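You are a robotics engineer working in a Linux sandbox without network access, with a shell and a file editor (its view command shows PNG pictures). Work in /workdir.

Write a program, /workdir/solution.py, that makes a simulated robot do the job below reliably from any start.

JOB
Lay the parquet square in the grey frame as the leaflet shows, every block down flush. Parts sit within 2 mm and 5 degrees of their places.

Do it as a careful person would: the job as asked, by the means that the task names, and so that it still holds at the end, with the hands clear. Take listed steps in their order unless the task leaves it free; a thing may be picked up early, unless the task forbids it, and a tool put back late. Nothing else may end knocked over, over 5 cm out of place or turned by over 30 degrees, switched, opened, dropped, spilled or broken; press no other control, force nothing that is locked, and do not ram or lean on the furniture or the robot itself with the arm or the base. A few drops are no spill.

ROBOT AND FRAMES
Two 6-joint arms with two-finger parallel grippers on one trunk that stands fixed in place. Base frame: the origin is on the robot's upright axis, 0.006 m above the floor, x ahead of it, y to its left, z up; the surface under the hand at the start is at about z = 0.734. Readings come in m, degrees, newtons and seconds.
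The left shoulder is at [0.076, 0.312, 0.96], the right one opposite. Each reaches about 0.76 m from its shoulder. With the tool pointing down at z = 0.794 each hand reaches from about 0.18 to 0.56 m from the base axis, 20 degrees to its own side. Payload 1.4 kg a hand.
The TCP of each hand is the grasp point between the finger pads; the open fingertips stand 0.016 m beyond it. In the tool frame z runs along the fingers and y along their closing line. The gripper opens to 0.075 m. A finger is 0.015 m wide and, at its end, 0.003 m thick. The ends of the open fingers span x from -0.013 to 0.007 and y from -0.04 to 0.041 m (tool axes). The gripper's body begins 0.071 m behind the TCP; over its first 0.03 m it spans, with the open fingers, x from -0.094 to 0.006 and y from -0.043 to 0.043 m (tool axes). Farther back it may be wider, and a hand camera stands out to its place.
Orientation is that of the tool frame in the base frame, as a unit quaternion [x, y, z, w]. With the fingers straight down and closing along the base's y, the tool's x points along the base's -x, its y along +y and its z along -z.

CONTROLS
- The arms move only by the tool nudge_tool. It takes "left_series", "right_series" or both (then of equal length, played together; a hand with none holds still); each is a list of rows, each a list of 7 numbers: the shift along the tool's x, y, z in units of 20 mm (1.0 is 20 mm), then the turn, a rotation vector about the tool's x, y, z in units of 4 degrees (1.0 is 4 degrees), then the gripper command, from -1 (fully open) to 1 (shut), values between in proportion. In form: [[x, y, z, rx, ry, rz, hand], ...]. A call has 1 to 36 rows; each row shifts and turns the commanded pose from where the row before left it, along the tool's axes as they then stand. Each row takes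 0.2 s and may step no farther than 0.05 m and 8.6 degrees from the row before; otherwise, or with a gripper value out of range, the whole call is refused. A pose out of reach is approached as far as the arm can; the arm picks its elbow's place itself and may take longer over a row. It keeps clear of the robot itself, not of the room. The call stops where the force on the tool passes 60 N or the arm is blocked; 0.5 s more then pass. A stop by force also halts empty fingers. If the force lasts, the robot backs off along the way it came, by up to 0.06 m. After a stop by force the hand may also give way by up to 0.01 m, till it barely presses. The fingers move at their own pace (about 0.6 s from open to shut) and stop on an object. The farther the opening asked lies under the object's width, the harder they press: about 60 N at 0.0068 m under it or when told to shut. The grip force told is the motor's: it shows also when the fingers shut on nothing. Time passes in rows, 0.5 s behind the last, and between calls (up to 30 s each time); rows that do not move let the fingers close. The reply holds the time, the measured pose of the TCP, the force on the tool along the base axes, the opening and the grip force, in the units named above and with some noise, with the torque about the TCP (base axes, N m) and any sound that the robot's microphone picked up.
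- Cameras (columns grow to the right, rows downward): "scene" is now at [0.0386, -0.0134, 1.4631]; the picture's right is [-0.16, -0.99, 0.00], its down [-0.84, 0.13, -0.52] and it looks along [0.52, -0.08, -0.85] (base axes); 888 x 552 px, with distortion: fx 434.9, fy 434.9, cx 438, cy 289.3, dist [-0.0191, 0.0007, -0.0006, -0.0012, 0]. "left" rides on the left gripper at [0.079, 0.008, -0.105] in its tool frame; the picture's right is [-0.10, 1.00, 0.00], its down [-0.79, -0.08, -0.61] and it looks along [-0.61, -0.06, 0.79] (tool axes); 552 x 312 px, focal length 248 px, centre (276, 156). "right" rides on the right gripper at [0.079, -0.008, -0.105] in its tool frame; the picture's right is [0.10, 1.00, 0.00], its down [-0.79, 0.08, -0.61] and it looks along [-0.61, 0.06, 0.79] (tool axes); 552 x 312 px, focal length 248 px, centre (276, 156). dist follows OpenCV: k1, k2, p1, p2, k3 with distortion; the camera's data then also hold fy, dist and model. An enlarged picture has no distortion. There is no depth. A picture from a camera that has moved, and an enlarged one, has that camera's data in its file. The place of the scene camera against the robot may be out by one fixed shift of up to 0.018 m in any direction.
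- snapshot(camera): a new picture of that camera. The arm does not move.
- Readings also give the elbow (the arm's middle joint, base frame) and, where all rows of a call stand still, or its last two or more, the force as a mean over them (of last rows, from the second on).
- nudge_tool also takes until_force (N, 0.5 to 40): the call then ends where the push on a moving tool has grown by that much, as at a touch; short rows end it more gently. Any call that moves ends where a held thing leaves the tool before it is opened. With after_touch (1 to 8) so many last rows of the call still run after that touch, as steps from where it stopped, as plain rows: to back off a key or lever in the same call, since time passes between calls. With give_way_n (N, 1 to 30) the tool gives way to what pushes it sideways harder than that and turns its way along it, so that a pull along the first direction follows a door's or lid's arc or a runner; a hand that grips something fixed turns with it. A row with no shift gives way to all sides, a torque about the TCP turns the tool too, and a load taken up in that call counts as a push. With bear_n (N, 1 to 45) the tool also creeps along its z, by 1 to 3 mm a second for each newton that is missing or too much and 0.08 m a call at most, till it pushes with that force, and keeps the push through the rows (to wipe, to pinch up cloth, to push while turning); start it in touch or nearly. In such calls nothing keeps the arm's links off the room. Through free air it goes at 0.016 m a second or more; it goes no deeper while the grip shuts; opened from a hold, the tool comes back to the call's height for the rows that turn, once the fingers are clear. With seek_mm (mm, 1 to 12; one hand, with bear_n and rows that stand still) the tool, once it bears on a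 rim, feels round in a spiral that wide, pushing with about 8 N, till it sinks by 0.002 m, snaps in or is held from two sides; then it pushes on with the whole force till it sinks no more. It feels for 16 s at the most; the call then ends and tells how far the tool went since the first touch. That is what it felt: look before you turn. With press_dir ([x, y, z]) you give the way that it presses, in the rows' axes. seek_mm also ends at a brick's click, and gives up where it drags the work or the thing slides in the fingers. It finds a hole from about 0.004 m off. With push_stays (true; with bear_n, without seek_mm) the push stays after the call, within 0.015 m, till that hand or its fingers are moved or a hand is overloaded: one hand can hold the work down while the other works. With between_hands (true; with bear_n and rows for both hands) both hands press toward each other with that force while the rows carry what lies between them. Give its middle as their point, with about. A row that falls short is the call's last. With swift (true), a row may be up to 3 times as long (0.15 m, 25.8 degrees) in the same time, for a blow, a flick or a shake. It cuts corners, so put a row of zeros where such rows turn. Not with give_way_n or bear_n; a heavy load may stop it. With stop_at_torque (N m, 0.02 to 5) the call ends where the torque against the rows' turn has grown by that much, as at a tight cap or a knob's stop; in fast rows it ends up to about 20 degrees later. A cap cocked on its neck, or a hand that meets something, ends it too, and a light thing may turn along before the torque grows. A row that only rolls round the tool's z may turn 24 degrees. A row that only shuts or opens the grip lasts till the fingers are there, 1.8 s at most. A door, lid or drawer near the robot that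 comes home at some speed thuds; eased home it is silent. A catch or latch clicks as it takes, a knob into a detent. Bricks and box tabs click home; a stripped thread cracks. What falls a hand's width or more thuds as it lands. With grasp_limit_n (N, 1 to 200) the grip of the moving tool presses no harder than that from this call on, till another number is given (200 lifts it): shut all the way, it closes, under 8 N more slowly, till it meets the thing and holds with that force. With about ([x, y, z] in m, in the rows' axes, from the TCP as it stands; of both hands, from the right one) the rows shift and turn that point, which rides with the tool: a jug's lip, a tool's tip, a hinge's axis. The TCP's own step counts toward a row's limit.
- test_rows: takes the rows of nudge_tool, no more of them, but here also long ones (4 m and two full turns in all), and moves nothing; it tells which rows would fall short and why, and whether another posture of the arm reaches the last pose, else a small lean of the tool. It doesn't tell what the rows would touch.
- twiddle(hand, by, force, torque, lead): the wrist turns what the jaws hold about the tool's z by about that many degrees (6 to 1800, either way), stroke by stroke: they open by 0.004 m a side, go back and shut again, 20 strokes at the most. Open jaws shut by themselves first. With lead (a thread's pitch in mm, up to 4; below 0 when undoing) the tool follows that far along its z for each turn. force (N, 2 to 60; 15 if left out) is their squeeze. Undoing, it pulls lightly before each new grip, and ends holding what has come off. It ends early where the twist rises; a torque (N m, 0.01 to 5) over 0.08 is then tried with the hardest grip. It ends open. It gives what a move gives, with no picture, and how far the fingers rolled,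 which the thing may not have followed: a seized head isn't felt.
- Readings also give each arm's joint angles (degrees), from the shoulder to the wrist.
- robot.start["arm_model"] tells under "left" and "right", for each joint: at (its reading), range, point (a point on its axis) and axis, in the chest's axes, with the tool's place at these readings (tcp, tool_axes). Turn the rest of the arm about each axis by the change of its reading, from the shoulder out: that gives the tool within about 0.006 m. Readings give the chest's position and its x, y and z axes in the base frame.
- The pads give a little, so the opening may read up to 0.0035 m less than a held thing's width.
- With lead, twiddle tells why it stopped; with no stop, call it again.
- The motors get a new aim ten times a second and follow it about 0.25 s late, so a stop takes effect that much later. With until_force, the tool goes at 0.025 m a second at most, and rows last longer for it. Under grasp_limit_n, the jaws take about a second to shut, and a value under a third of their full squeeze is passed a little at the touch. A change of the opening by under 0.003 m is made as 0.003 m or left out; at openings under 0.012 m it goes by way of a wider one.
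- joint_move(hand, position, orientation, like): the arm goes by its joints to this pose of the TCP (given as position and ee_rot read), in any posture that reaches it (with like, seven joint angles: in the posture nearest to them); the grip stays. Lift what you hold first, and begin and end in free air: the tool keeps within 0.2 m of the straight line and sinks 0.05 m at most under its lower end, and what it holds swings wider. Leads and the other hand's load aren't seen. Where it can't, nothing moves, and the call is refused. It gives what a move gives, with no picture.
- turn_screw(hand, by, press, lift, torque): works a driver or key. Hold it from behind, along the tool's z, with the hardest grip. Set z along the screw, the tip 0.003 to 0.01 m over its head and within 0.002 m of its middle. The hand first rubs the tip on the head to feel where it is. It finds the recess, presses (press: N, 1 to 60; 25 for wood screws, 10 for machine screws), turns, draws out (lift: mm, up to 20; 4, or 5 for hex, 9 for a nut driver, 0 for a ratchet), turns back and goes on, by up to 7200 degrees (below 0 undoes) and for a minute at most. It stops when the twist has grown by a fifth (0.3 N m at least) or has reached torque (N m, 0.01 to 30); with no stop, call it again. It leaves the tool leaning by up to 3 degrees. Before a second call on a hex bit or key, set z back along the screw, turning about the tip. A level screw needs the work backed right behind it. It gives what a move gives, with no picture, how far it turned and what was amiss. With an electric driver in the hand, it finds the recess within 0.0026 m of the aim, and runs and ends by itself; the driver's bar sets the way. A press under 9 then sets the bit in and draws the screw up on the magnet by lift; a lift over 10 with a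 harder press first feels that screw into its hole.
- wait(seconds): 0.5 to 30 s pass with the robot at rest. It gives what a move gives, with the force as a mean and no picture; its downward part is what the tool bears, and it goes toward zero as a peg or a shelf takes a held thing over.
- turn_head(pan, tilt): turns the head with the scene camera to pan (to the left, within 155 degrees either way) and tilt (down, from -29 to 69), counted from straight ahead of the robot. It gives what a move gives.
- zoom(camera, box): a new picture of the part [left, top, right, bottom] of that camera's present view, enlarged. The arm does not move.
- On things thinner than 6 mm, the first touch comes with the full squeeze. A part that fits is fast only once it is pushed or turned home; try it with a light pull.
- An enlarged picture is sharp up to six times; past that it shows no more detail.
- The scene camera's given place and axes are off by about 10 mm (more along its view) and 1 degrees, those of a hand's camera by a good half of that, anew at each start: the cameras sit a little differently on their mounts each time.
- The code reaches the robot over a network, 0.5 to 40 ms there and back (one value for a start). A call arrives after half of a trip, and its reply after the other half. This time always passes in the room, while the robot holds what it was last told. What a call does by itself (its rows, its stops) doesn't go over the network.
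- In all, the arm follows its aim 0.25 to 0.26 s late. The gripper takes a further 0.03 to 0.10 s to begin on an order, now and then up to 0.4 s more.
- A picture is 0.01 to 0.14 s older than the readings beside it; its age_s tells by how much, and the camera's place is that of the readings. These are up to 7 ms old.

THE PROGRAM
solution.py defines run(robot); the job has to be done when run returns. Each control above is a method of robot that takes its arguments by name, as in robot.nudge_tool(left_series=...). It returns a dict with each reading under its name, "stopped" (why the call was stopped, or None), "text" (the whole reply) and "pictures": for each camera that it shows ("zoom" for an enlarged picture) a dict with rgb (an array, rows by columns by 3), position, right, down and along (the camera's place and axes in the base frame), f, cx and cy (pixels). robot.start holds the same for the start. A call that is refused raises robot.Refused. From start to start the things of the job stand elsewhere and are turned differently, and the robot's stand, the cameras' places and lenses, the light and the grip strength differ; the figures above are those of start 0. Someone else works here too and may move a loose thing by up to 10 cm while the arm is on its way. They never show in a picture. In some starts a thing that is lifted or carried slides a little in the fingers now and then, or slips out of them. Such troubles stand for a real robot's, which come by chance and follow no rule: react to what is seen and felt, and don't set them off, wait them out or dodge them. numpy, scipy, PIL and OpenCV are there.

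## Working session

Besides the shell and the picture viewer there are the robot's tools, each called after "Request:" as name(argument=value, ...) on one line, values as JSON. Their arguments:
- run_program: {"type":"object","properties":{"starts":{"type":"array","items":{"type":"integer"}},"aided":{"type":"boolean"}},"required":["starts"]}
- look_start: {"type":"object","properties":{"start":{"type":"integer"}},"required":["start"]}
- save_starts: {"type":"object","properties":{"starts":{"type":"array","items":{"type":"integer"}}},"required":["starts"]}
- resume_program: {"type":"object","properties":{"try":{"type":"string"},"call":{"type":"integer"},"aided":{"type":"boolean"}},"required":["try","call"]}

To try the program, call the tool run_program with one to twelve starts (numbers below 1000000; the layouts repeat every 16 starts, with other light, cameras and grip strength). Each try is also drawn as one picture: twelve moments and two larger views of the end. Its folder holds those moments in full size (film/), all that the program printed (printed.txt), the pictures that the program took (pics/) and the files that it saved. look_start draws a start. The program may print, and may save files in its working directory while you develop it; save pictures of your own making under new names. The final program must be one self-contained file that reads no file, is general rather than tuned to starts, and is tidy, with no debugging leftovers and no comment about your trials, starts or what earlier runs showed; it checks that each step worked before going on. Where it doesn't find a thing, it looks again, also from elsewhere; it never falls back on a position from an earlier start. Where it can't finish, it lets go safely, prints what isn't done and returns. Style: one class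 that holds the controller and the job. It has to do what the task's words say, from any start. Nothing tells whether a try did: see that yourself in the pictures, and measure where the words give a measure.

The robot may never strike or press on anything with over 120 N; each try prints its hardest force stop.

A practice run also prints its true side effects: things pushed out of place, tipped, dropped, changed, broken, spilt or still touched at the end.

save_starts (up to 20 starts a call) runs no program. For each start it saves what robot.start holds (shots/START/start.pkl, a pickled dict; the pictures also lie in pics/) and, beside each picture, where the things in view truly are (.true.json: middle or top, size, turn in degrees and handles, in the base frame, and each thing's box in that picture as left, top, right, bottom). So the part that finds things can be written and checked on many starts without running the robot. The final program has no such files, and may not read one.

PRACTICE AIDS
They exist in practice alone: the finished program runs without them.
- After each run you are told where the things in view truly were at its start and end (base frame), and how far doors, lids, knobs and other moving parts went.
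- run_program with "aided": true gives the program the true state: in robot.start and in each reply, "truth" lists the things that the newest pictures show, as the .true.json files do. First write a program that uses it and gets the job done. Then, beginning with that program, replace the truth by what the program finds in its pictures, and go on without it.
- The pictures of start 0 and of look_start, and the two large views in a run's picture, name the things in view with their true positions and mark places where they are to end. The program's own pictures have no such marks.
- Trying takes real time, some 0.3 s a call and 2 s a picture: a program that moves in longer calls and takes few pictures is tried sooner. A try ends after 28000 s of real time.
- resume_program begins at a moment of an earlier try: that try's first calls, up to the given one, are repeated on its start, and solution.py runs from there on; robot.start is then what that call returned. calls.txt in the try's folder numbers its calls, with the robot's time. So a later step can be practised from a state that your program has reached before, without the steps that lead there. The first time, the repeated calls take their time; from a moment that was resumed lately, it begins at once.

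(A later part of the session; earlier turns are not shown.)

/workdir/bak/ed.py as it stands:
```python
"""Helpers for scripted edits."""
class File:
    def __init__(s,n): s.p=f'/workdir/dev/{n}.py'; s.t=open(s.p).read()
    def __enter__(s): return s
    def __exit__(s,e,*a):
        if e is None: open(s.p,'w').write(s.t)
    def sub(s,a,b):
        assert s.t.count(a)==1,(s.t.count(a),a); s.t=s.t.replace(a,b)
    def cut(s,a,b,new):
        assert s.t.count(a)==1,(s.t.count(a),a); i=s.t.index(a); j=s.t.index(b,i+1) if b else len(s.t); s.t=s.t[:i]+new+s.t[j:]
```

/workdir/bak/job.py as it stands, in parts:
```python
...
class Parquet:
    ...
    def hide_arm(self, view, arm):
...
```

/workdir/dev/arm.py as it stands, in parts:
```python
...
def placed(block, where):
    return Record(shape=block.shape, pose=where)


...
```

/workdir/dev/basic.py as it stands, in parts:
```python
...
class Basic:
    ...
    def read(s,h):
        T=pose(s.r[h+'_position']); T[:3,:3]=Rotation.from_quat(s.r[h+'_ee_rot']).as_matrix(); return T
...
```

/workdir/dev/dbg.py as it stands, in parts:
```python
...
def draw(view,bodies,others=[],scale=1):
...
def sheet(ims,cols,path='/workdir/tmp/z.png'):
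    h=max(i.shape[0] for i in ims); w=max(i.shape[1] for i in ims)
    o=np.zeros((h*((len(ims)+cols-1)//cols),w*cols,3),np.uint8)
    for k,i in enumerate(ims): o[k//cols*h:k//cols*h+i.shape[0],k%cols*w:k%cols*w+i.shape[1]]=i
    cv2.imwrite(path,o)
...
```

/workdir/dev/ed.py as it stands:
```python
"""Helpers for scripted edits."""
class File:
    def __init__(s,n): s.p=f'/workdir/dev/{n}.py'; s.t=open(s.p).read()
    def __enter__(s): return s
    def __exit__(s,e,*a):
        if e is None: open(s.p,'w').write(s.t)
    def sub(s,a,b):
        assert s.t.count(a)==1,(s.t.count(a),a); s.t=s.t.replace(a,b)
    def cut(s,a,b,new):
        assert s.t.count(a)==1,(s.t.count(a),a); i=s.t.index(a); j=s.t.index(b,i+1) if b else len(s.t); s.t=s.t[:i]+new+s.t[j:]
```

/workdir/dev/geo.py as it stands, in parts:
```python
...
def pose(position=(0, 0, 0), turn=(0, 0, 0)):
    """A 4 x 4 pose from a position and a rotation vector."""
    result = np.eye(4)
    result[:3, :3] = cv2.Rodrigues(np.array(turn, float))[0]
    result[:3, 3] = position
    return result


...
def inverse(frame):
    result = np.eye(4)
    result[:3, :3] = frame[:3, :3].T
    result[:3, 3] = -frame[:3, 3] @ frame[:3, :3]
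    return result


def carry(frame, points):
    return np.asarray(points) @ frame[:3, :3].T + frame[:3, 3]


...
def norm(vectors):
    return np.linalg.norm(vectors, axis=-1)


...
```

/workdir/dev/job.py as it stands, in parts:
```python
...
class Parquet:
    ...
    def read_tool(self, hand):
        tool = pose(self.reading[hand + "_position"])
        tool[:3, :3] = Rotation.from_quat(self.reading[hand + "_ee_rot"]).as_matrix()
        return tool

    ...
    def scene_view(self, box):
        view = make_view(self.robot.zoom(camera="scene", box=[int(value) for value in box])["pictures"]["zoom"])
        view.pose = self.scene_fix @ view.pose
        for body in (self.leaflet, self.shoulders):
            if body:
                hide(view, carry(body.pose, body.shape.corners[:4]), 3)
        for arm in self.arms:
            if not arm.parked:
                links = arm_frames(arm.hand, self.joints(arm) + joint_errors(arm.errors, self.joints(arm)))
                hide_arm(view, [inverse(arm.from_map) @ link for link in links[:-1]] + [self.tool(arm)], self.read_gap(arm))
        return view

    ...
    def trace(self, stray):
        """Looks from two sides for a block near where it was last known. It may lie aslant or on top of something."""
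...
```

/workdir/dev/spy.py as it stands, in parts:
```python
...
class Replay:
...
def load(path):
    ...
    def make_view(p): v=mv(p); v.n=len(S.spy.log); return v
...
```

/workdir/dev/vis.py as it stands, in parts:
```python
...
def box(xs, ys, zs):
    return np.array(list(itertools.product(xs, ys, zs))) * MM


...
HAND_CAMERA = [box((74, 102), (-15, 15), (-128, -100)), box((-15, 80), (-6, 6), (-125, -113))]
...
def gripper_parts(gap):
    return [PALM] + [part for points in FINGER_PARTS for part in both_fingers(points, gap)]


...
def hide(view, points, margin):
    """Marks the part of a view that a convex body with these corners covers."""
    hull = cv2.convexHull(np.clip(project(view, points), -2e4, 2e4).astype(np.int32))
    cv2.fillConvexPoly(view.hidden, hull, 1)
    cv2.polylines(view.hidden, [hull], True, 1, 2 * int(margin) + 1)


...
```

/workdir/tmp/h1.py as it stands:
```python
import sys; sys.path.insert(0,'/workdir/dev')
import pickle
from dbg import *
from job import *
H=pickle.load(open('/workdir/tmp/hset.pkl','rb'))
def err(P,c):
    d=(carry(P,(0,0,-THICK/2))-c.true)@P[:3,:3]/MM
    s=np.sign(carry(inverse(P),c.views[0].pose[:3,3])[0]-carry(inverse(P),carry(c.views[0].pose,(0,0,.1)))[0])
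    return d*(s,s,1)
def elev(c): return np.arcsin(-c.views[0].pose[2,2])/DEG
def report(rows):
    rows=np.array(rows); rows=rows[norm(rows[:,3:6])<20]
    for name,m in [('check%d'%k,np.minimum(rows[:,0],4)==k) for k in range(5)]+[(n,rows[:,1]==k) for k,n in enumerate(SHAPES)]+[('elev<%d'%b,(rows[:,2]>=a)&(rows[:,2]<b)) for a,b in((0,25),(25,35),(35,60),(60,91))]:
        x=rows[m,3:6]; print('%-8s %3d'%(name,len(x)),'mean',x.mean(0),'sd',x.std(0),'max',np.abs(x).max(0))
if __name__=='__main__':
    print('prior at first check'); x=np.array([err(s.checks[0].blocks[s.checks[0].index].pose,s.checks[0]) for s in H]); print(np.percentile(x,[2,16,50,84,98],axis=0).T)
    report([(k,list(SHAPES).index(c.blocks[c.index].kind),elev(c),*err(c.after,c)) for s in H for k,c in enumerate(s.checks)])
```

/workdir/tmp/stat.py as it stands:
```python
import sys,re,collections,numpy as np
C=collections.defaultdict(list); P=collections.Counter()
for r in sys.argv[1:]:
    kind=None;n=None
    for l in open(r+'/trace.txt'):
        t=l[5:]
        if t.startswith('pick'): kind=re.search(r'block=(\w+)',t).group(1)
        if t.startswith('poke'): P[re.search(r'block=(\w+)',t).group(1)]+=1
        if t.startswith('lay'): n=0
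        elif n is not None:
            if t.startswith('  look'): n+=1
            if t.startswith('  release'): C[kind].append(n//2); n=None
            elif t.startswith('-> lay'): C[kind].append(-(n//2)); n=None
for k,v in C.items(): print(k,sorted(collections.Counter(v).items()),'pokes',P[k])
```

```bash
cd /workdir && ls runs/019_start3 runs/019_start11 | head -40; python3 dev/brief.py runs/019_start3 | head -80
```

```text
runs/019_start11:
calls.txt
film
film.png
fits.pkl
log.pkl
pics
printed.txt
solution.py
trace.txt

runs/019_start3:
calls.txt
film
film.png
fits.pkl
log.pkl
pics
printed.txt
solution.py
trace.txt
== runs/019_start3 => 
43 sweep  
43 pick r oak@-47,-182 c0 [1,0,0,0] 
47 lay r c0 !!DROP oak -> travel False
50 ->   => trace oak<11.7 31.9 19.0 y-0.9 t0.0> add_block oak <4.4 -64.5 23.0 y1.3 t2.9>
58 pick r oak@4,-64 c0 [1,0,0,0] 
63 lay r c1 (0.6 -1.6 25.) (-0.8 0.3 23.6) (0.1 0.1 1.3) | => o[0.5 0.4 0. -0.1]
78 pick r oak@26,-331 c0 [20,180,12,0] L0.71 NO:oak0.21
80 ->   => trace oak<26.3 -331.0 7.3 y178.8 t0.0> add_block oak <-41.1 -349.3 7.2 y179.0 t0.0>
88 pick r oak@-41,-349 c3 [5,180,23,0] 
93 lay r c1 (1.8 -1.6 26.) (0.4 -0.8 21.9) (-0.7 0.5 6.7) (-1.1 0.2 24.5) (-0.6 0.3 0.5) | => o[-0.4 0.8 0. 0.] o[-0.5 0.5 0.1 -0.]
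114 pick r oak@-75,-396 c0 [-5,180,-12,0] 
119 lay r c2 !!DROP oak -> travel False
122 ->   => trace oak<-68.5 -43.4 19.0 y103.0 t0.0> add_block oak <-58.4 -97.1 26.9 y81.3 t4.1>
130 relay  | => 
147 pick r oak@4,-268 c1 [-20,180,0,0] 
152 lay r c1 STOPPED stopped in row 5 (right hand): the held thing left t -> travel False
153 ->   => trace oak<4.0 -266.5 7.2 y-175.9 t0.0> add_block oak <0.4 -265.9 7.3 y-176.0 t0.0>
160 pick r oak@-179,-70 c0 [-23,180,-12,0] 
165 lay r c2 !!DROP oak -> travel False
168 ->   => trace oak<-148.5 2.8 7.2 y126.2 t0.0>
182 pick r oak@0,-266 c0 [-34,180,12,0] 
187 lay r c2 (0.3 0.9 24.3) (1. -0.3 23.) (-0.4 -0.9 2.3) | => o[-0.3 -1.5 0. -0.3]
207 poke r oak@0,-94 c3 [-0. -0. 0.]  => o[-0.6 0.5 0. -0.] => o[-0.5 0.5 0.1 -0.] o[-0.7 0.8 0. -0.] o[-0.6 0.5 0. -0.]
237 sweep  L0.00 add_block oak <-447.0 -317.3 7.2 y-173.3 t0.0>
239 relay  
239 ->   => o[-0.6 0.5 0.1 -0.] o[-0.7 0.8 0. -0.] o[-0.6 0.5 0.1 -0.] o0.00/0.00[0. 0. 0. 0.]
251 sweep  
251 relay  
251 ->   => o[-0.5 0.5 0.1 -0.] o[-0.7 0.8 0. -0.] o[-0.6 0.5 0.1 -0.] o0.00/0.00[0. 0. 0. 0.]
262 sweep  
262 relay  
262 ->  
real 417 s, robot 343 s 
final o(-0.5 0.5) o(-0.7 0.8) o(-0.6 0.5) 
```

View /workdir/runs/019_start3/film.png

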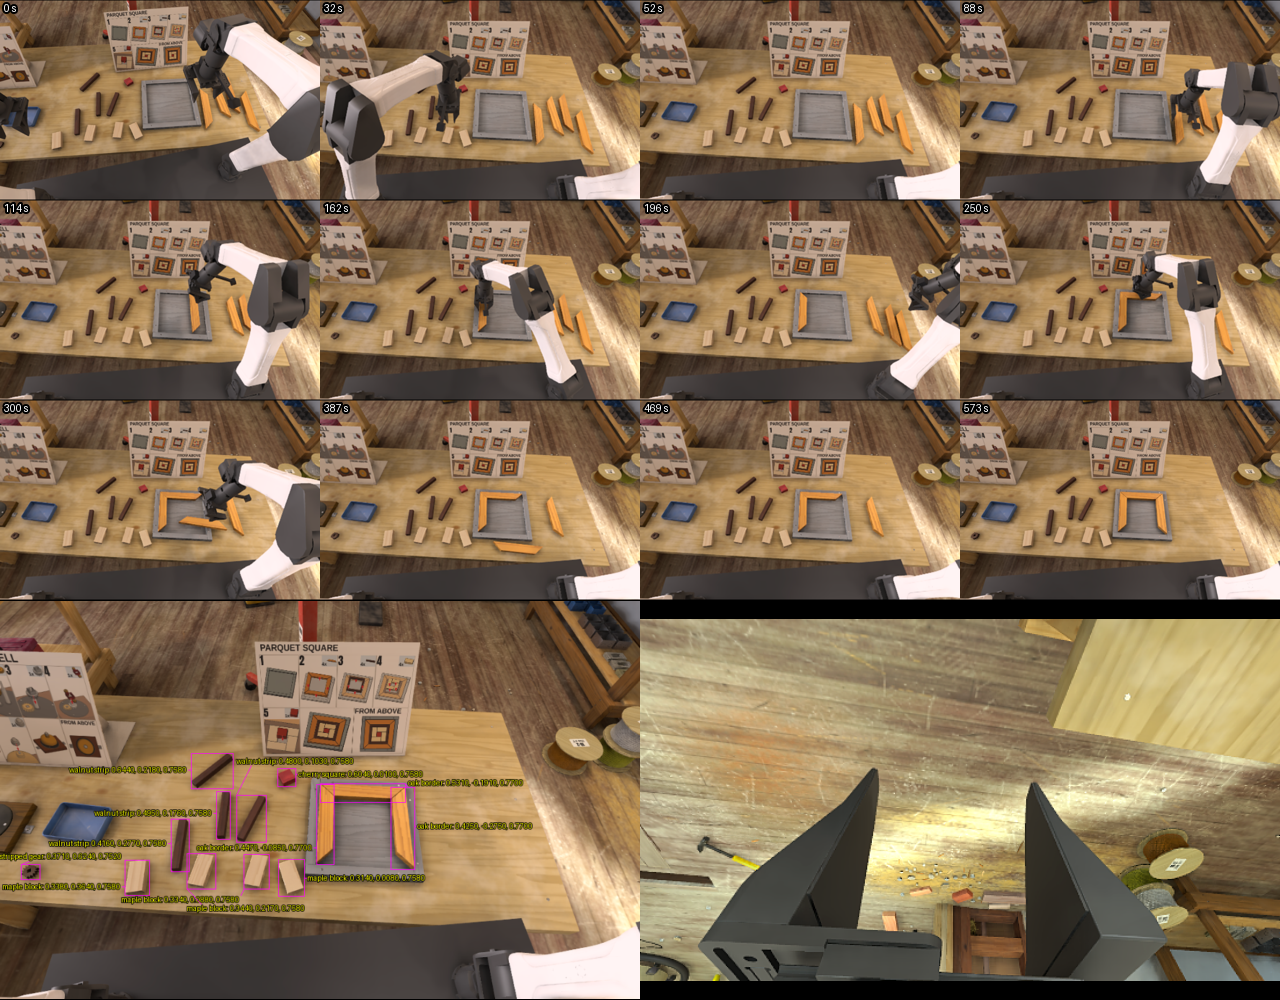

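View /workdir/start0/pics/000_scene.png

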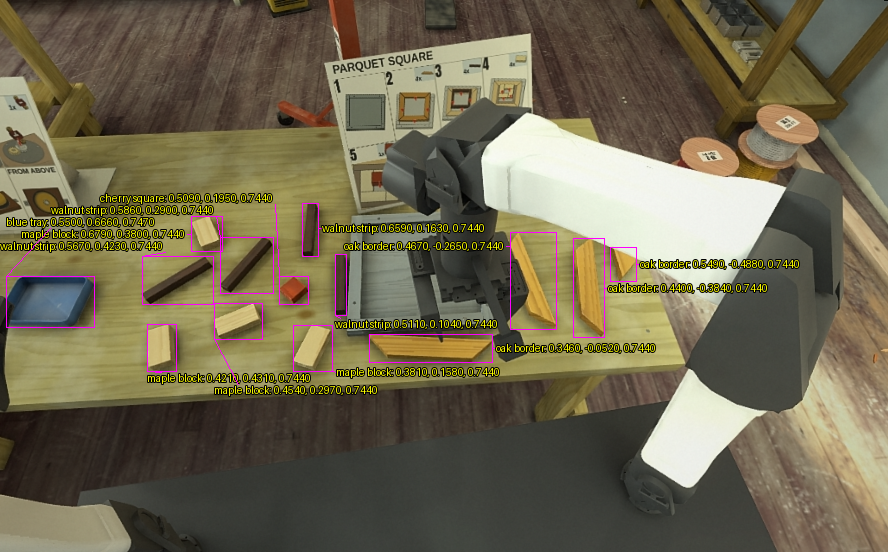

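```bash
cd /workdir && python3 dev/brief.py runs/019_start11 | cut -c1-330 | head -50
```

```text
== runs/019_start11 => 
15 calibrate  -> travel False
43 sweep  
43 pick r oak@-24,-332 c0 [2,180,12,0] 
47 lay r c7 short0.12 | => 
62 poke r oak@-24,0 c2 [ 0.12 -0. 0. ]  => o[0.6 0.7 -0. 0.]
70 relay  STOPPED stopped in row 10 (right hand): the held thing left  -> travel False -> put False => trace oak<42.6 -359.6 7.2 y-174.9 t0.0> add_block oak <37.1 -402.0 7.1 y175.8 t0.0>
83 relay  | => o[-4.5 84. -11.9 -179.8]
100 pick l oak@-179,-4 c0 [-7,0,33,0] 
105 lay l c2 STOPPED stopped in row 9 (left hand): the held thing left th -> travel False
106 ->   => trace oak<-171.2 -1.5 7.2 y-86.1 t0.0> add_block oak <-187.5 -0.6 7.1 y-87.8 t0.0>
115 pick l oak@-188,-1 c0 [-25,0,33,0] 
120 lay l c2 (-2.4 1.2 23.8) (-2.5 -0.4 25.4) (0.3 -0.6 17.) (-1.2 -1.6 23.5) (1.3 -0. 16.6) (-0.2 -1.5 23.6) (0.7 -0.3 6.4) (0.4 0.7 25.3) (1.2 -0.7 8.3) (-2. -0.4 20.1) (-0.5 -0.7 5.3) (-0.2 -0.8 25.6) (1.5 0.2 5.1)
159 ->  
159 put_away  | => o[-27.7 84.6 -11.9 179.7]
170 pick l oak@-180,-28 c0 [-23,0,23,0] 
175 lay l c3 (0.8 1.5 25.3) (1. -0.4 23.3) (1.5 -1.8 -0.2) | => o[-0.7 -0.8 -0. 0.1]
191 poke r oak@-1,94 c3 [0. 0. 0.]  => o[0.7 -0.3 -0. 0.]
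199 pick r oak@-82,-271 c1 [-5,180,-12,0] 
204 lay r c1 (-1.4 3.6 23.4) (-0.6 0.5 23.5) (0.2 0.4 8.1) (-0.3 -0.6 23.6) (0. -0.5 2.1) | => o[0.2 -1.3 0. 0.5]
226 poke r oak@-94,0 c2 [-0. 0. -0.]  => o[0.4 -0. 0. -0.]
234 pick r oak@-60,-187 c0 [2,180,12,0] 
239 lay r c1 (0.6 1.2 25.) (-0.1 0.7 23.7) (1.2 0. 3.9) | => o[0.4 -0.1 -0. -0.2]
254 pick l walnut@-36,219 c0 [-24,0,33,0] 
259 lay l c9 short0.108 (18.8 -22.7 26.3) (18.7 -26.8 24.6) (18.3 -25.6 11.6) | => w[18. -24.6 -0. -0.4]
274 poke r walnut@-42,8 c2 [ 0.11 -0. 0. ]  => w[0.3 1. 0. -0.]
282 pick l walnut@-3,444 c0 [-7,0,33,0] 
287 lay l c2 (0.7 -1.2 26.1) (0.7 -0.1 26.5) (-0. -0.6 12.1) | => w[0.3 -1.7 -0. 0.4] w[2.1 0.7 -0. 0.1] o[-0.5 0.4 0. 0.] o[1.2 -1.5 -0. 0.3]
302 poke l oak@1,94 c1 [0. 0. 0.] TOP  => o[1.4 -1.8 -0. 0.5]
310 poke l oak@1,93 c1 [ 0. 0. -0.] TOP  => o[1.4 -1.8 -0. 0.5]
318 poke r walnut@67,7 c3 [ 0. 0. -0.]  => w[-0.7 1. -0. 0.] o[0.8 -0.3 -0. 0.1]
326 poke r walnut@-9,65 c2 [ 0. 0. -0.]  => w[0.6 0. -0. 0.1]
334 relay  | => 
351 pick r walnut@-176,-100 c0 [19,180,12,0] 
356 lay r c1 (1.1 2.8 28.6) (-3.1 0.4 24.7) (0.2 0.1 12.7) | => w[0.5 -0.9 -0. -0.1]
371 pick l walnut@1,361 c0 [24,180,33,0] 
376 lay l c2 (-1.6 -0.2 30.4) (0. 0.8 23.6) (0.4 -0.4 11.2) | => w[0.5 -2.5 0. -2.1] o[-0.9 -0.6 -0. -0.5]
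392 poke r walnut@9,-66 c2 [-0. -0. 0.]  => w[-0.8 1.2 0. 0.] w[0.7 1. -0. -0.]
400 poke r walnut@-64,-9 c2 [-0. 0. -0.]  => w[0.6 0.7 -0. -0.] o[-0.8 0.4 -0. 0.]
408 relay  | => 
425 pick r maple@-182,-29 c0 [8,0,-23,0] 
430 lay r c2 (0.7 -1.9 25.2) (1.6 2. 27.5) (-0.3 0.5 12.3) | => m[-0.6 -2. -0. -1.1] w[0.5 -0.3 -0. -0.6]
446 poke r walnut@66,9 c2 [ 0. -0. 0.]  => w[0.3 0.8 -0. -0.4]
454 poke r maple@36,-18 c2 [ 0. -0. 0.]  => m[-0.5 1.3 -0. -0.]
462 pick l maple@-143,323 c0 [-29,0,33,0] 
467 lay l c4 (-0.4 0.5 29.7) (1.2 0.3 25.1) (0.4 -0.1 12.1) | => m[0.9 0.1 0. 0.2] m[0.2 1.2 -0. 0.1]
483 pick l maple@-36,556 c0 [29,180,33,0] 
488 lay l c3 (0.1 0.2 26.5) (0.2 -0.4 24.5) (0.9 2.1 12.2) | => m[0. -1.5 0. 1.8] o[-0.3 -0.7 -0. -0.1] w[-0.1 -1.1 -0. -0.2]
504 poke r walnut@-65,-10 c2 [-0. 0. 0.]  => w[0.2 0.6 -0. -0.3] o[-0.1 0.4 -0. 0.]
512 poke r maple@-37,19 c2 [-0. -0. 0.]  => m[-0.7 1.1 -0. 0.1]
```

Request:
save_starts(starts=[96,97,98,99,100,101,102,103,104,105,106,107,108,109,110,111])

```text
shots/96: start.pkl, pics/000_scene.true.json, pics/000_right.true.json, pics/000_left.true.json
shots/97: start.pkl, pics/000_scene.true.json, pics/000_right.true.json, pics/000_left.true.json
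shots/98: start.pkl, pics/000_scene.true.json, pics/000_right.true.json, pics/000_left.true.json
shots/99: start.pkl, pics/000_scene.true.json, pics/000_right.true.json, pics/000_left.true.json
shots/100: start.pkl, pics/000_scene.true.json, pics/000_right.true.json, pics/000_left.true.json
shots/101: start.pkl, pics/000_scene.true.json, pics/000_right.true.json, pics/000_left.true.json
shots/102: start.pkl, pics/000_scene.true.json, pics/000_right.true.json, pics/000_left.true.json
shots/103: start.pkl, pics/000_scene.true.json, pics/000_right.true.json, pics/000_left.true.json
shots/104: start.pkl, pics/000_scene.true.json, pics/000_right.true.json, pics/000_left.true.json
shots/105: start.pkl, pics/000_scene.true.json, pics/000_right.true.json, pics/000_left.true.json
shots/106: start.pkl, pics/000_scene.true.json, pics/000_right.true.json, pics/000_left.true.json
shots/107: start.pkl, pics/000_scene.true.json, pics/000_right.true.json, pics/000_left.true.json
shots/108: start.pkl, pics/000_scene.true.json, pics/000_right.true.json, pics/000_left.true.json
shots/109: start.pkl, pics/000_scene.true.json, pics/000_right.true.json, pics/000_left.true.json
shots/110: start.pkl, pics/000_scene.true.json, pics/000_right.true.json, pics/000_left.true.json
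shots/111: start.pkl, pics/000_scene.true.json, pics/000_right.true.json, pics/000_left.true.json
```

```bash
cd /workdir && python3 - <<'E'
import json,numpy as np
print(json.load(open('shots/96/pics/000_scene.true.json'))) if 0 else None
def T(s):
    d=json.load(open(f'shots/{s}/pics/000_scene.true.json'))
    return d
d=T(96); print(type(d), (d[0] if isinstance(d,list) else list(d.items())[:1]).__repr__()[:600])
E
sed -n '/^ 120 lay/,/^ 159 ->/p' runs/019_start11/trace.txt | cut -c1-170
```

```text
<class 'dict'> [('time_s', 0.0)]
 120 lay {arm=left grasp=g[-25,0,33,0] slot=<0.0 95.0 19.0 y-0.0 t0.0> short=0 cost=2.457}
 120   travel left <-25.4 95.0 53.5 y-180.0 t33.2>
 121     drive 31 miss [-2.2  1.3 -3.3  0.2  0.8 -0. ] F [ 0.  0. -0.] gap 36.6 
 122   look left sup 0.96 n109 [-0.04  0.7  -0.08 -0.35  0.   -0.45]
 123   refresh oak True 0.79/0.81 n46 moved [ 0.1 -0.5  0.5  0.2  0.   0.6] slot[-2.4  1.2 23.8  0.   0.8  0.2]
 124   drive 12 miss [-0.7 -0.3 -0.2 -0.   0.1 -0. ] F [ 0. -1.  1.] gap 36.6 
 125   look left sup 0.95 n107 [ 0.09  0.01 -0.01 -0.07 -0.05 -0.07]
 126   refresh oak True 0.90 n54 moved [-1.9 -0.1  1.7 -0.5  1.2  0.1] slot[-2.5 -0.4 25.4 -0.6  1.2 -0. ]
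 127   drive 15 miss [ 0.4 -0.6 11.  -0.1 -0.2 -0.2] F [-4.  2.  5.] gap 36.6 
 128   look left sup 0.95 n104 [ 0.4   0.14  0.65  0.04 -0.06 -0.01]
 129   refresh oak True 0.91 n53 moved [-0.5 -0.1  0.7 -0.3 -0.   0. ] slot[ 0.3 -0.6 17.  -0.4 -0.3 -0.2]
 130   drive 12 miss [-0.9 -1.1  0.  -0.1 -0.2 -0.4] F [ 0. -1. -0.] gap 36.6 
 131   look left sup 0.96 n108 [-0.27 -0.17 -0.66 -0.04  0.06 -0.01]
 132   refresh oak True 0.92 n54 moved [-0.   0.2  0.   0.1 -0.   0.1] slot[-1.2 -1.6 23.5 -0.1 -0.2 -0.3]
 133   drive 16 miss [ 0.8 -0.2 13.   0.2 -0.4  0.3] F [-5.  3.  6.] gap 36.6 
 134   look left sup 0.95 n102 [ 0.46  0.33  0.65  0.02 -0.1   0.07]
 135   refresh oak True 0.90 n53 moved [ 0.1 -0.1 -0.1 -0.1 -0.1 -0.1] slot[ 1.3 -0.  16.6  0.2 -0.6  0.2]
 136   drive 12 miss [ 0.5 -0.7 -0.1 -0.1  0.  -0.1] F [-0.  0.  0.] gap 36.6 
 137   look left sup 0.96 n107 [-0.4  -0.3  -0.57 -0.01  0.04 -0.01]
 138   refresh oak True 0.90 n52 moved [-0.2 -0.   0.3  0.2 -0.   0. ] slot[-0.2 -1.5 23.6  0.1  0.  -0. ]
 139   drive 17 miss [ 0.6 -0.1  7.1 -0.4  0.1  0.4] F [-4.  1.  3.] gap 36.6 
 140   look left sup 0.94 n101 [ 0.11  0.07  0.1   0.02  0.   -0.  ]
 141   refresh oak True 0.91 n51 moved [ 0.1  0.1 -0.7  1.4 -0.9 -0. ] slot[ 0.7 -0.3  6.4  1.  -0.9  0.4]
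 142   drive 12 miss [ 0.8  1.4  0.9 -0.1  0.   0.3] F [-1.  0.  1.] gap 36.6 
 143   look left sup 0.96 n110 [-0.16 -0.01 -0.35 -0.    0.05 -0.  ]
 144   refresh oak True 0.88 n51 moved [ 0.  -0.2  0.8 -0.6  0.7  0. ] slot[ 0.4  0.7 25.3 -0.7  0.7  0.4]
 145   drive 17 miss [-0.9 -0.3  5.7 -0.1  0.2  0.6] F [-4.  2.  3.] gap 36.6 
 146   look left sup 0.94 n101 [ 1.43  0.28  2.29 -0.06 -0.3   0.12]
 147   refresh oak True 0.78/0.67 n39 moved [-0.3 -0.4  0.3 -0.9  0.  -0.3] slot[ 1.2 -0.7  8.3 -1.1 -0.1  0.5]
 148   drive 12 miss [-0.7  0.  -1.4  0.1  0.2  0.2] F [-0. -1.  1.] gap 36.6 
 149   look left sup 0.96 n107 [-1.37 -0.18 -1.98  0.06  0.28 -0.12]
 150   refresh oak True 0.90 n52 moved [ 0.4  0.4 -0.2 -0.1 -0.7  0.1] slot[-2.  -0.4 20.1  0.1 -0.2  0.1]
 151   drive 17 miss [ 0.8 -0.3  5.8 -0.1 -0.1 -0.1] F [-5.  2.  4.] gap 36.6 
 152   look left sup 0.94 n98 [ 0.14 -0.09  0.12 -0.05 -0.02  0.01]
 153   refresh oak True 0.89 n49 moved [-0.   0.4 -0.5  1.6 -0.9  0.2] slot[-0.5 -0.7  5.3  1.5 -1.1  0. ]
 154   drive 12 miss [0.2 0.2 1.3 0.1 0.1 0. ] F [ 0. -1.  0.] gap 36.6 
 155   look left sup 0.96 n109 [-0.08 -0.08 -0.08 -0.02  0.01 -0.05]
 156   refresh oak True 0.85 n50 moved [ 0.1 -0.2  0.4 -0.4  0.6 -0.1] slot[-0.2 -0.8 25.6 -0.3  0.7 -0.1]
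 157   drive 17 miss [ 1.3  0.4  9.2 -0.2 -0.3  0.1] F [-2.  0.  4.] gap 36.6 
 158   look left sup 0.93 n99 [-0.03  0.4  -0.28  0.09  0.02  0.03]
 159   refresh oak True 0.87 n48 moved [ 0.7  0.  -0.6  0.7 -1.3  0.2] slot[ 1.5  0.2  5.1  0.6 -1.7  0.4]
 159 -> lay False
```

```bash
cd /workdir && cat tmp/v.py && python3 tmp/v.py runs/019_start11 153 159; python3 - <<'E'
import json,numpy as np
def T(s):
    d=json.load(open(f'shots/{s}/pics/000_scene.true.json'))
    k=[k for k in d if isinstance(d[k],list)][0]
    return [t for t in d[k] if t['name'].split()[0] in('oak','walnut','maple','cherry')]
print(T(96)[0])
for s in range(16):
    a,b=T(s),T(96+s)
    m=max(min(np.linalg.norm(np.subtract(t['centre'][:2],u['centre'][:2])) for u in a) for t in b)
    print(s,len(a),len(b),'%.3f'%m,sorted({(t['name'][0],round(t['size'][2],3)) for t in b}),'%.3f'%np.ptp([t['centre'][2] for t in b]))
E
```

```text
import sys; sys.path.insert(0,'/workdir/dev')
import spy
from dbg import *
from job import *
D,F,get=spy.load(sys.argv[1]); ims=[]
for n in sys.argv[2:]:
    g=get(int(n),'refresh')
    for v in g.views:
        im=draw(v,[placed(g.block,g.after)],[g.frame]+[b for b in g.blocks if b is not g.block],1)
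        if im.shape[1]>600 or im.shape[0]>400: k=min(552/im.shape[1],400/im.shape[0]); im=cv2.resize(im,None,fx=k,fy=k,interpolation=cv2.INTER_AREA)
        cv2.putText(im,n,(5,20),0,.6,(0,0,255),2); ims.append(im)
sheet(ims,2 if len(ims)<7 else 4)
{'name': 'oak border', 'centre': [0.346, -0.052, 0.744], 'size': [0.227, 0.038, 0.019], 'yaw': 79.0, 'tilt': 0, 'foot_top_z': [0.734, 0.753], 'box': [412, 311, 544, 359]}
0 13 13 0.000 [('c', 0.019), ('m', 0.019), ('o', 0.019), ('w', 0.019)] 0.000
1 13 13 0.000 [('c', 0.019), ('m', 0.019), ('o', 0.019), ('w', 0.019)] 0.000
2 13 13 0.000 [('c', 0.019), ('m', 0.019), ('o', 0.019), ('w', 0.019)] 0.000
3 13 13 0.001 [('c', 0.019), ('m', 0.019), ('o', 0.019), ('w', 0.019)] 0.000
4 13 13 0.000 [('c', 0.019), ('m', 0.019), ('o', 0.019), ('w', 0.019)] 0.000
5 13 13 0.000 [('c', 0.019), ('m', 0.019), ('o', 0.019), ('w', 0.019)] 0.000
6 13 13 0.000 [('c', 0.019), ('m', 0.019), ('o', 0.019), ('w', 0.019)] 0.000
7 13 13 0.000 [('c', 0.019), ('m', 0.019), ('o', 0.019), ('w', 0.019)] 0.000
8 13 13 0.000 [('c', 0.019), ('m', 0.019), ('o', 0.019), ('w', 0.019)] 0.000
9 13 13 0.000 [('c', 0.019), ('m', 0.019), ('o', 0.019), ('w', 0.019)] 0.000
10 13 13 0.000 [('c', 0.019), ('m', 0.019), ('o', 0.019), ('w', 0.019)] 0.000
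11 13 13 0.000 [('c', 0.019), ('m', 0.019), ('o', 0.019), ('w', 0.019)] 0.000
12 13 13 0.000 [('c', 0.019), ('m', 0.019), ('o', 0.019), ('w', 0.019)] 0.000
13 13 13 0.000 [('c', 0.019), ('m', 0.019), ('o', 0.019), ('w', 0.019)] 0.000
14 13 13 0.000 [('c', 0.019), ('m', 0.019), ('o', 0.019), ('w', 0.019)] 0.000
15 13 13 0.000 [('c', 0.019), ('m', 0.019), ('o', 0.019), ('w', 0.019)] 0.000
```

View /workdir/tmp/z.png

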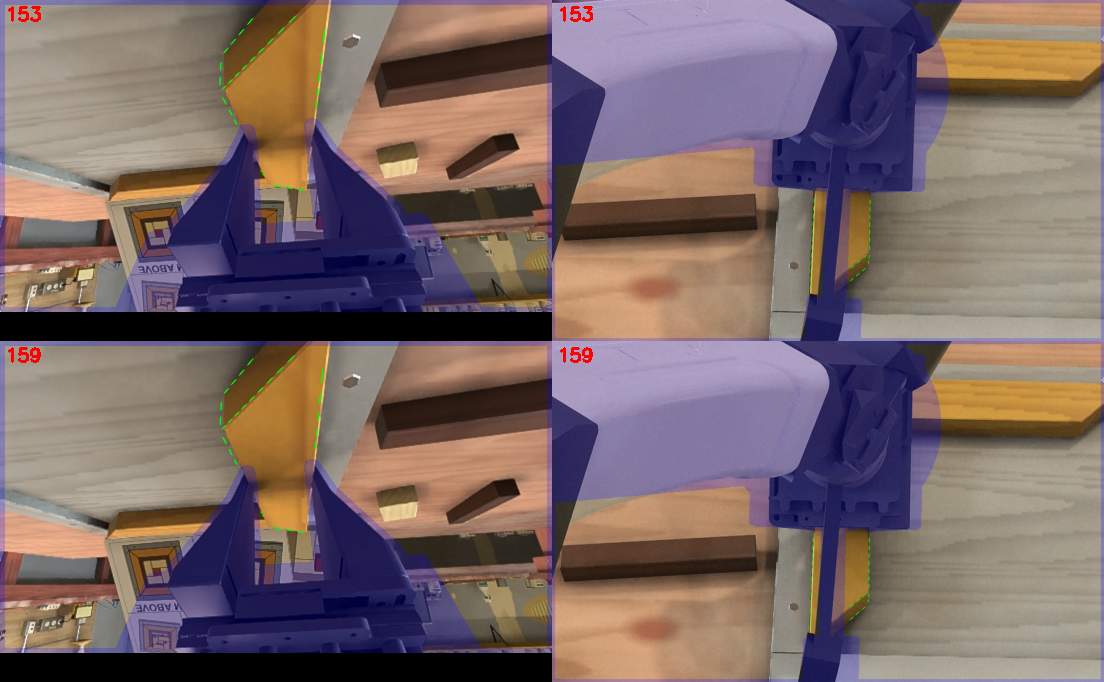

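```bash
cd /workdir && python3 tmp/stat.py runs/019_*; python3 tmp/stat.py runs/018_*; grep -h "refresh.*False" runs/019_*/trace.txt | cut -c1-150; cat tmp/h2.py | head -40
```

```text
oak [(-6, 1), (0, 13), (1, 15), (2, 3)] pokes 10
walnut [(0, 4), (1, 13), (2, 2)] pokes 17
maple [(-2, 1), (0, 2), (1, 10), (2, 4), (3, 1), (4, 1)] pokes 8
cherry [(1, 3), (2, 1)] pokes 0
oak [(-4, 1), (0, 2), (1, 17), (2, 6), (3, 1)] pokes 6
walnut [(0, 1), (1, 18), (2, 3), (4, 1)] pokes 14
maple [(-4, 1), (1, 16), (2, 1)] pokes 11
cherry [(-2, 1), (1, 3)] pokes 0
 217   refresh walnut False 0.61/0.60 n37 moved [0. 0. 0. 0. 0. 0.] slot[-0.5  0.3 29.3  0.   0.  -0.1]
  80   refresh oak False 0.21 n9 moved [0. 0. 0. 0. 0. 0.] 
  87   refresh oak False 0.42/0.51 n87 moved [0. 0. 0. 0. 0. 0.] 
 471   refresh maple False 0.63/0.51 n38 moved [0. 0. 0. 0. 0. 0.] slot[-0.4 -0.  25.4  0.1  0.1  0.1]
import sys; sys.path.insert(0,'/workdir/tmp')
from h1 import *
def views(c):
    vs=[]
    for u in c.views:
        v=make_view(dict(u.pic,rgb=cv2.imdecode(u.pic['rgb'],1))); v.pose=u.pose; v.hidden=cv2.imdecode(u.hidden,0); vs.append(v)
    return vs
def parts(s,c):
    B=[Record(**vars(b),shape=SHAPES[b.kind]) for b in c.blocks]; b=B.pop(c.index); V=views(c)
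    for v in V[1:]: v.hidden[5:-5,5:-5]=0; hide_arm(v,[c.to_map@f for f in arm_frames(c.hand,arm_joints(c.hand,inverse(c.to_map)@c.tool))],c.gap)
    return V,b,[Record(shape=FRAME,pose=s.frame)]+B
if __name__=='__main__':
  mode=sys.argv[1]; rows=[]; sups=[]
  for i,s in enumerate(H):
    for k,c in enumerate(s.checks):
        V,b,O=parts(s,c)
        if k==0: hold=inverse(V[0].pose)@b.pose
        b.pose=V[0].pose@hold
        f=locate(V,b,O,np.array([3,.7,2,20,30,20])*MM if k==0 else spread_of(1,1,.7,.5))
        if f.support<.75:
            g=locate(V,b,O,np.array([6,.7,4,20,90,20])*MM)
            if g.support>f.support+.15: f=g
        if k==0 or mode=='chain': hold=inverse(V[0].pose)@f.pose
        e=err(f.pose,c); rows.append((k,list(SHAPES).index(b.kind),elev(c),*e)); sups.append(f.support)
        if (np.abs(e).max()>2.3 or f.support<.7) and len(sys.argv)>2: print(i,k,s.run,c.n,b.kind,'el%.0f'%elev(c),'sup %.2f n%d'%(f.support,f.count),e.round(1),'prior',err(b.pose,c).round(1),'sd',(f.error[:3]/MM).round(1),'tilt',c.tilt,'%.1f'%(np.arccos(f.pose[2,2])/DEG),len(getattr(f,'pairs',[])))
  report(rows); print(np.percentile(sups,[0,1,5,50]))
```

```bash
cd /workdir && rm -rf bak && mkdir bak && cp dev/*.py bak/ && cd dev && python3 - <<'E'
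from ed import File
with File('vis') as f:
    f.sub('''HAND_CAMERA = [box((74, 102), (-15, 15), (-128, -100)), box((-15, 80), (-6, 6), (-125, -113))]''',
          '''LEFT_CAMERA = [box((74, 102), (-8, 24), (-128, -100)), box((-15, 80), (1, 15), (-125, -113))]''')
with File('arm') as f:
    f.sub('''def hide_arm(view, links, gap):''','''def hide_arm(view, hand, links, gap):''')
    f.sub('''gripper_parts(gap) + HAND_CAMERA:''','''gripper_parts(gap) + [part * (1, SIDE[hand], 1) for part in LEFT_CAMERA]:''')
with File('job') as f:
    f.sub('''hide_arm(view, [inv''','''hide_arm(view, arm.hand, [inv''')
E
cd .. && cat > tmp/m4.py <<'E'
import sys; sys.path.insert(0,'/workdir/dev')
import spy,re
from dbg import *
from job import *
ims=[]
for run in sys.argv[1:]:
    D,F,get=spy.load(run)
    held=[f for f in F if f.what=='refresh' and len(f.views)==2 and f.blocks[f.index[0]].held]
    cams={}
    for f in held[::max(len(held)//6,1)][:6]:
        g=get(f.n,'refresh'); hv,v=g.views; name,k,r=D['log'][hv.n-1]; hand=k['camera']
        T=pose(r[hand+'_position']); T[:3,:3]=Rotation.from_quat(r[hand+'_ee_rot']).as_matrix()
        p=r['pictures'][hand]; c=make_view(dict(p,rgb=cv2.imdecode(p['rgb'],1))).pose
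        m=[np.array(x.split(),float) for x in re.findall(r'fingers \S+ \[(.*)\]',open(run+'/trace.txt').read())][hand=='right']
        cam=inverse(pose(m[:3]*MM,m[3:]*DEG))@inverse(T)@c
        tool=hv.pose@inverse(cam)
        v.hidden[5:-5,5:-5]=0
        for part in LEFT_CAMERA: hide(v,carry(tool,part*(1,SIDE[hand],1)),MM*v.f)
        im=draw(v,[placed(g.block,g.after)],[],1); k=min(300/im.shape[1],240/im.shape[0]); im=cv2.resize(im,None,fx=k,fy=k,interpolation=cv2.INTER_AREA)
        cv2.putText(im,hand,(5,20),0,.6,(0,0,255),2); ims.append(im)
sheet(ims,4)
E
python3 tmp/m4.py runs/019_start11 runs/019_start15
```

```text
Traceback (most recent call last):
  File "/workdir/tmp/m4.py", line 12, in <module>
    T=pose(r[hand+'_position']); T[:3,:3]=Rotation.from_quat(r[hand+'_ee_rot']).as_matrix()
           ~^^^^^^^^^^^^^^^^^^
KeyError: 'right_position'
```

View /workdir/tmp/z.png

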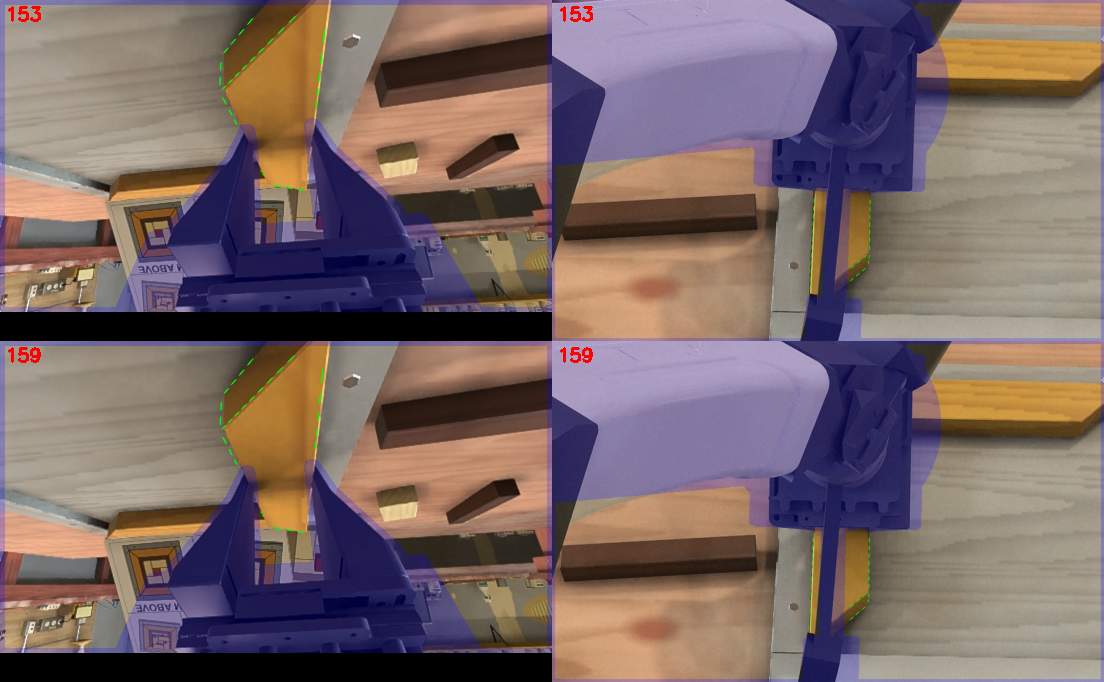

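```bash
cd /workdir && sed -i "s/T=pose(r\[hand+'_position'\]); T\[:3,:3\]=Rotation.from_quat(r\[hand+'_ee_rot'\])/q=D['log'][hv.n-2][2]; T=pose(q[hand+'_position']); T[:3,:3]=Rotation.from_quat(q[hand+'_ee_rot'])/" tmp/m4.py && python3 tmp/m4.py runs/019_start11 runs/019_start15
```

```text
(no output)
```

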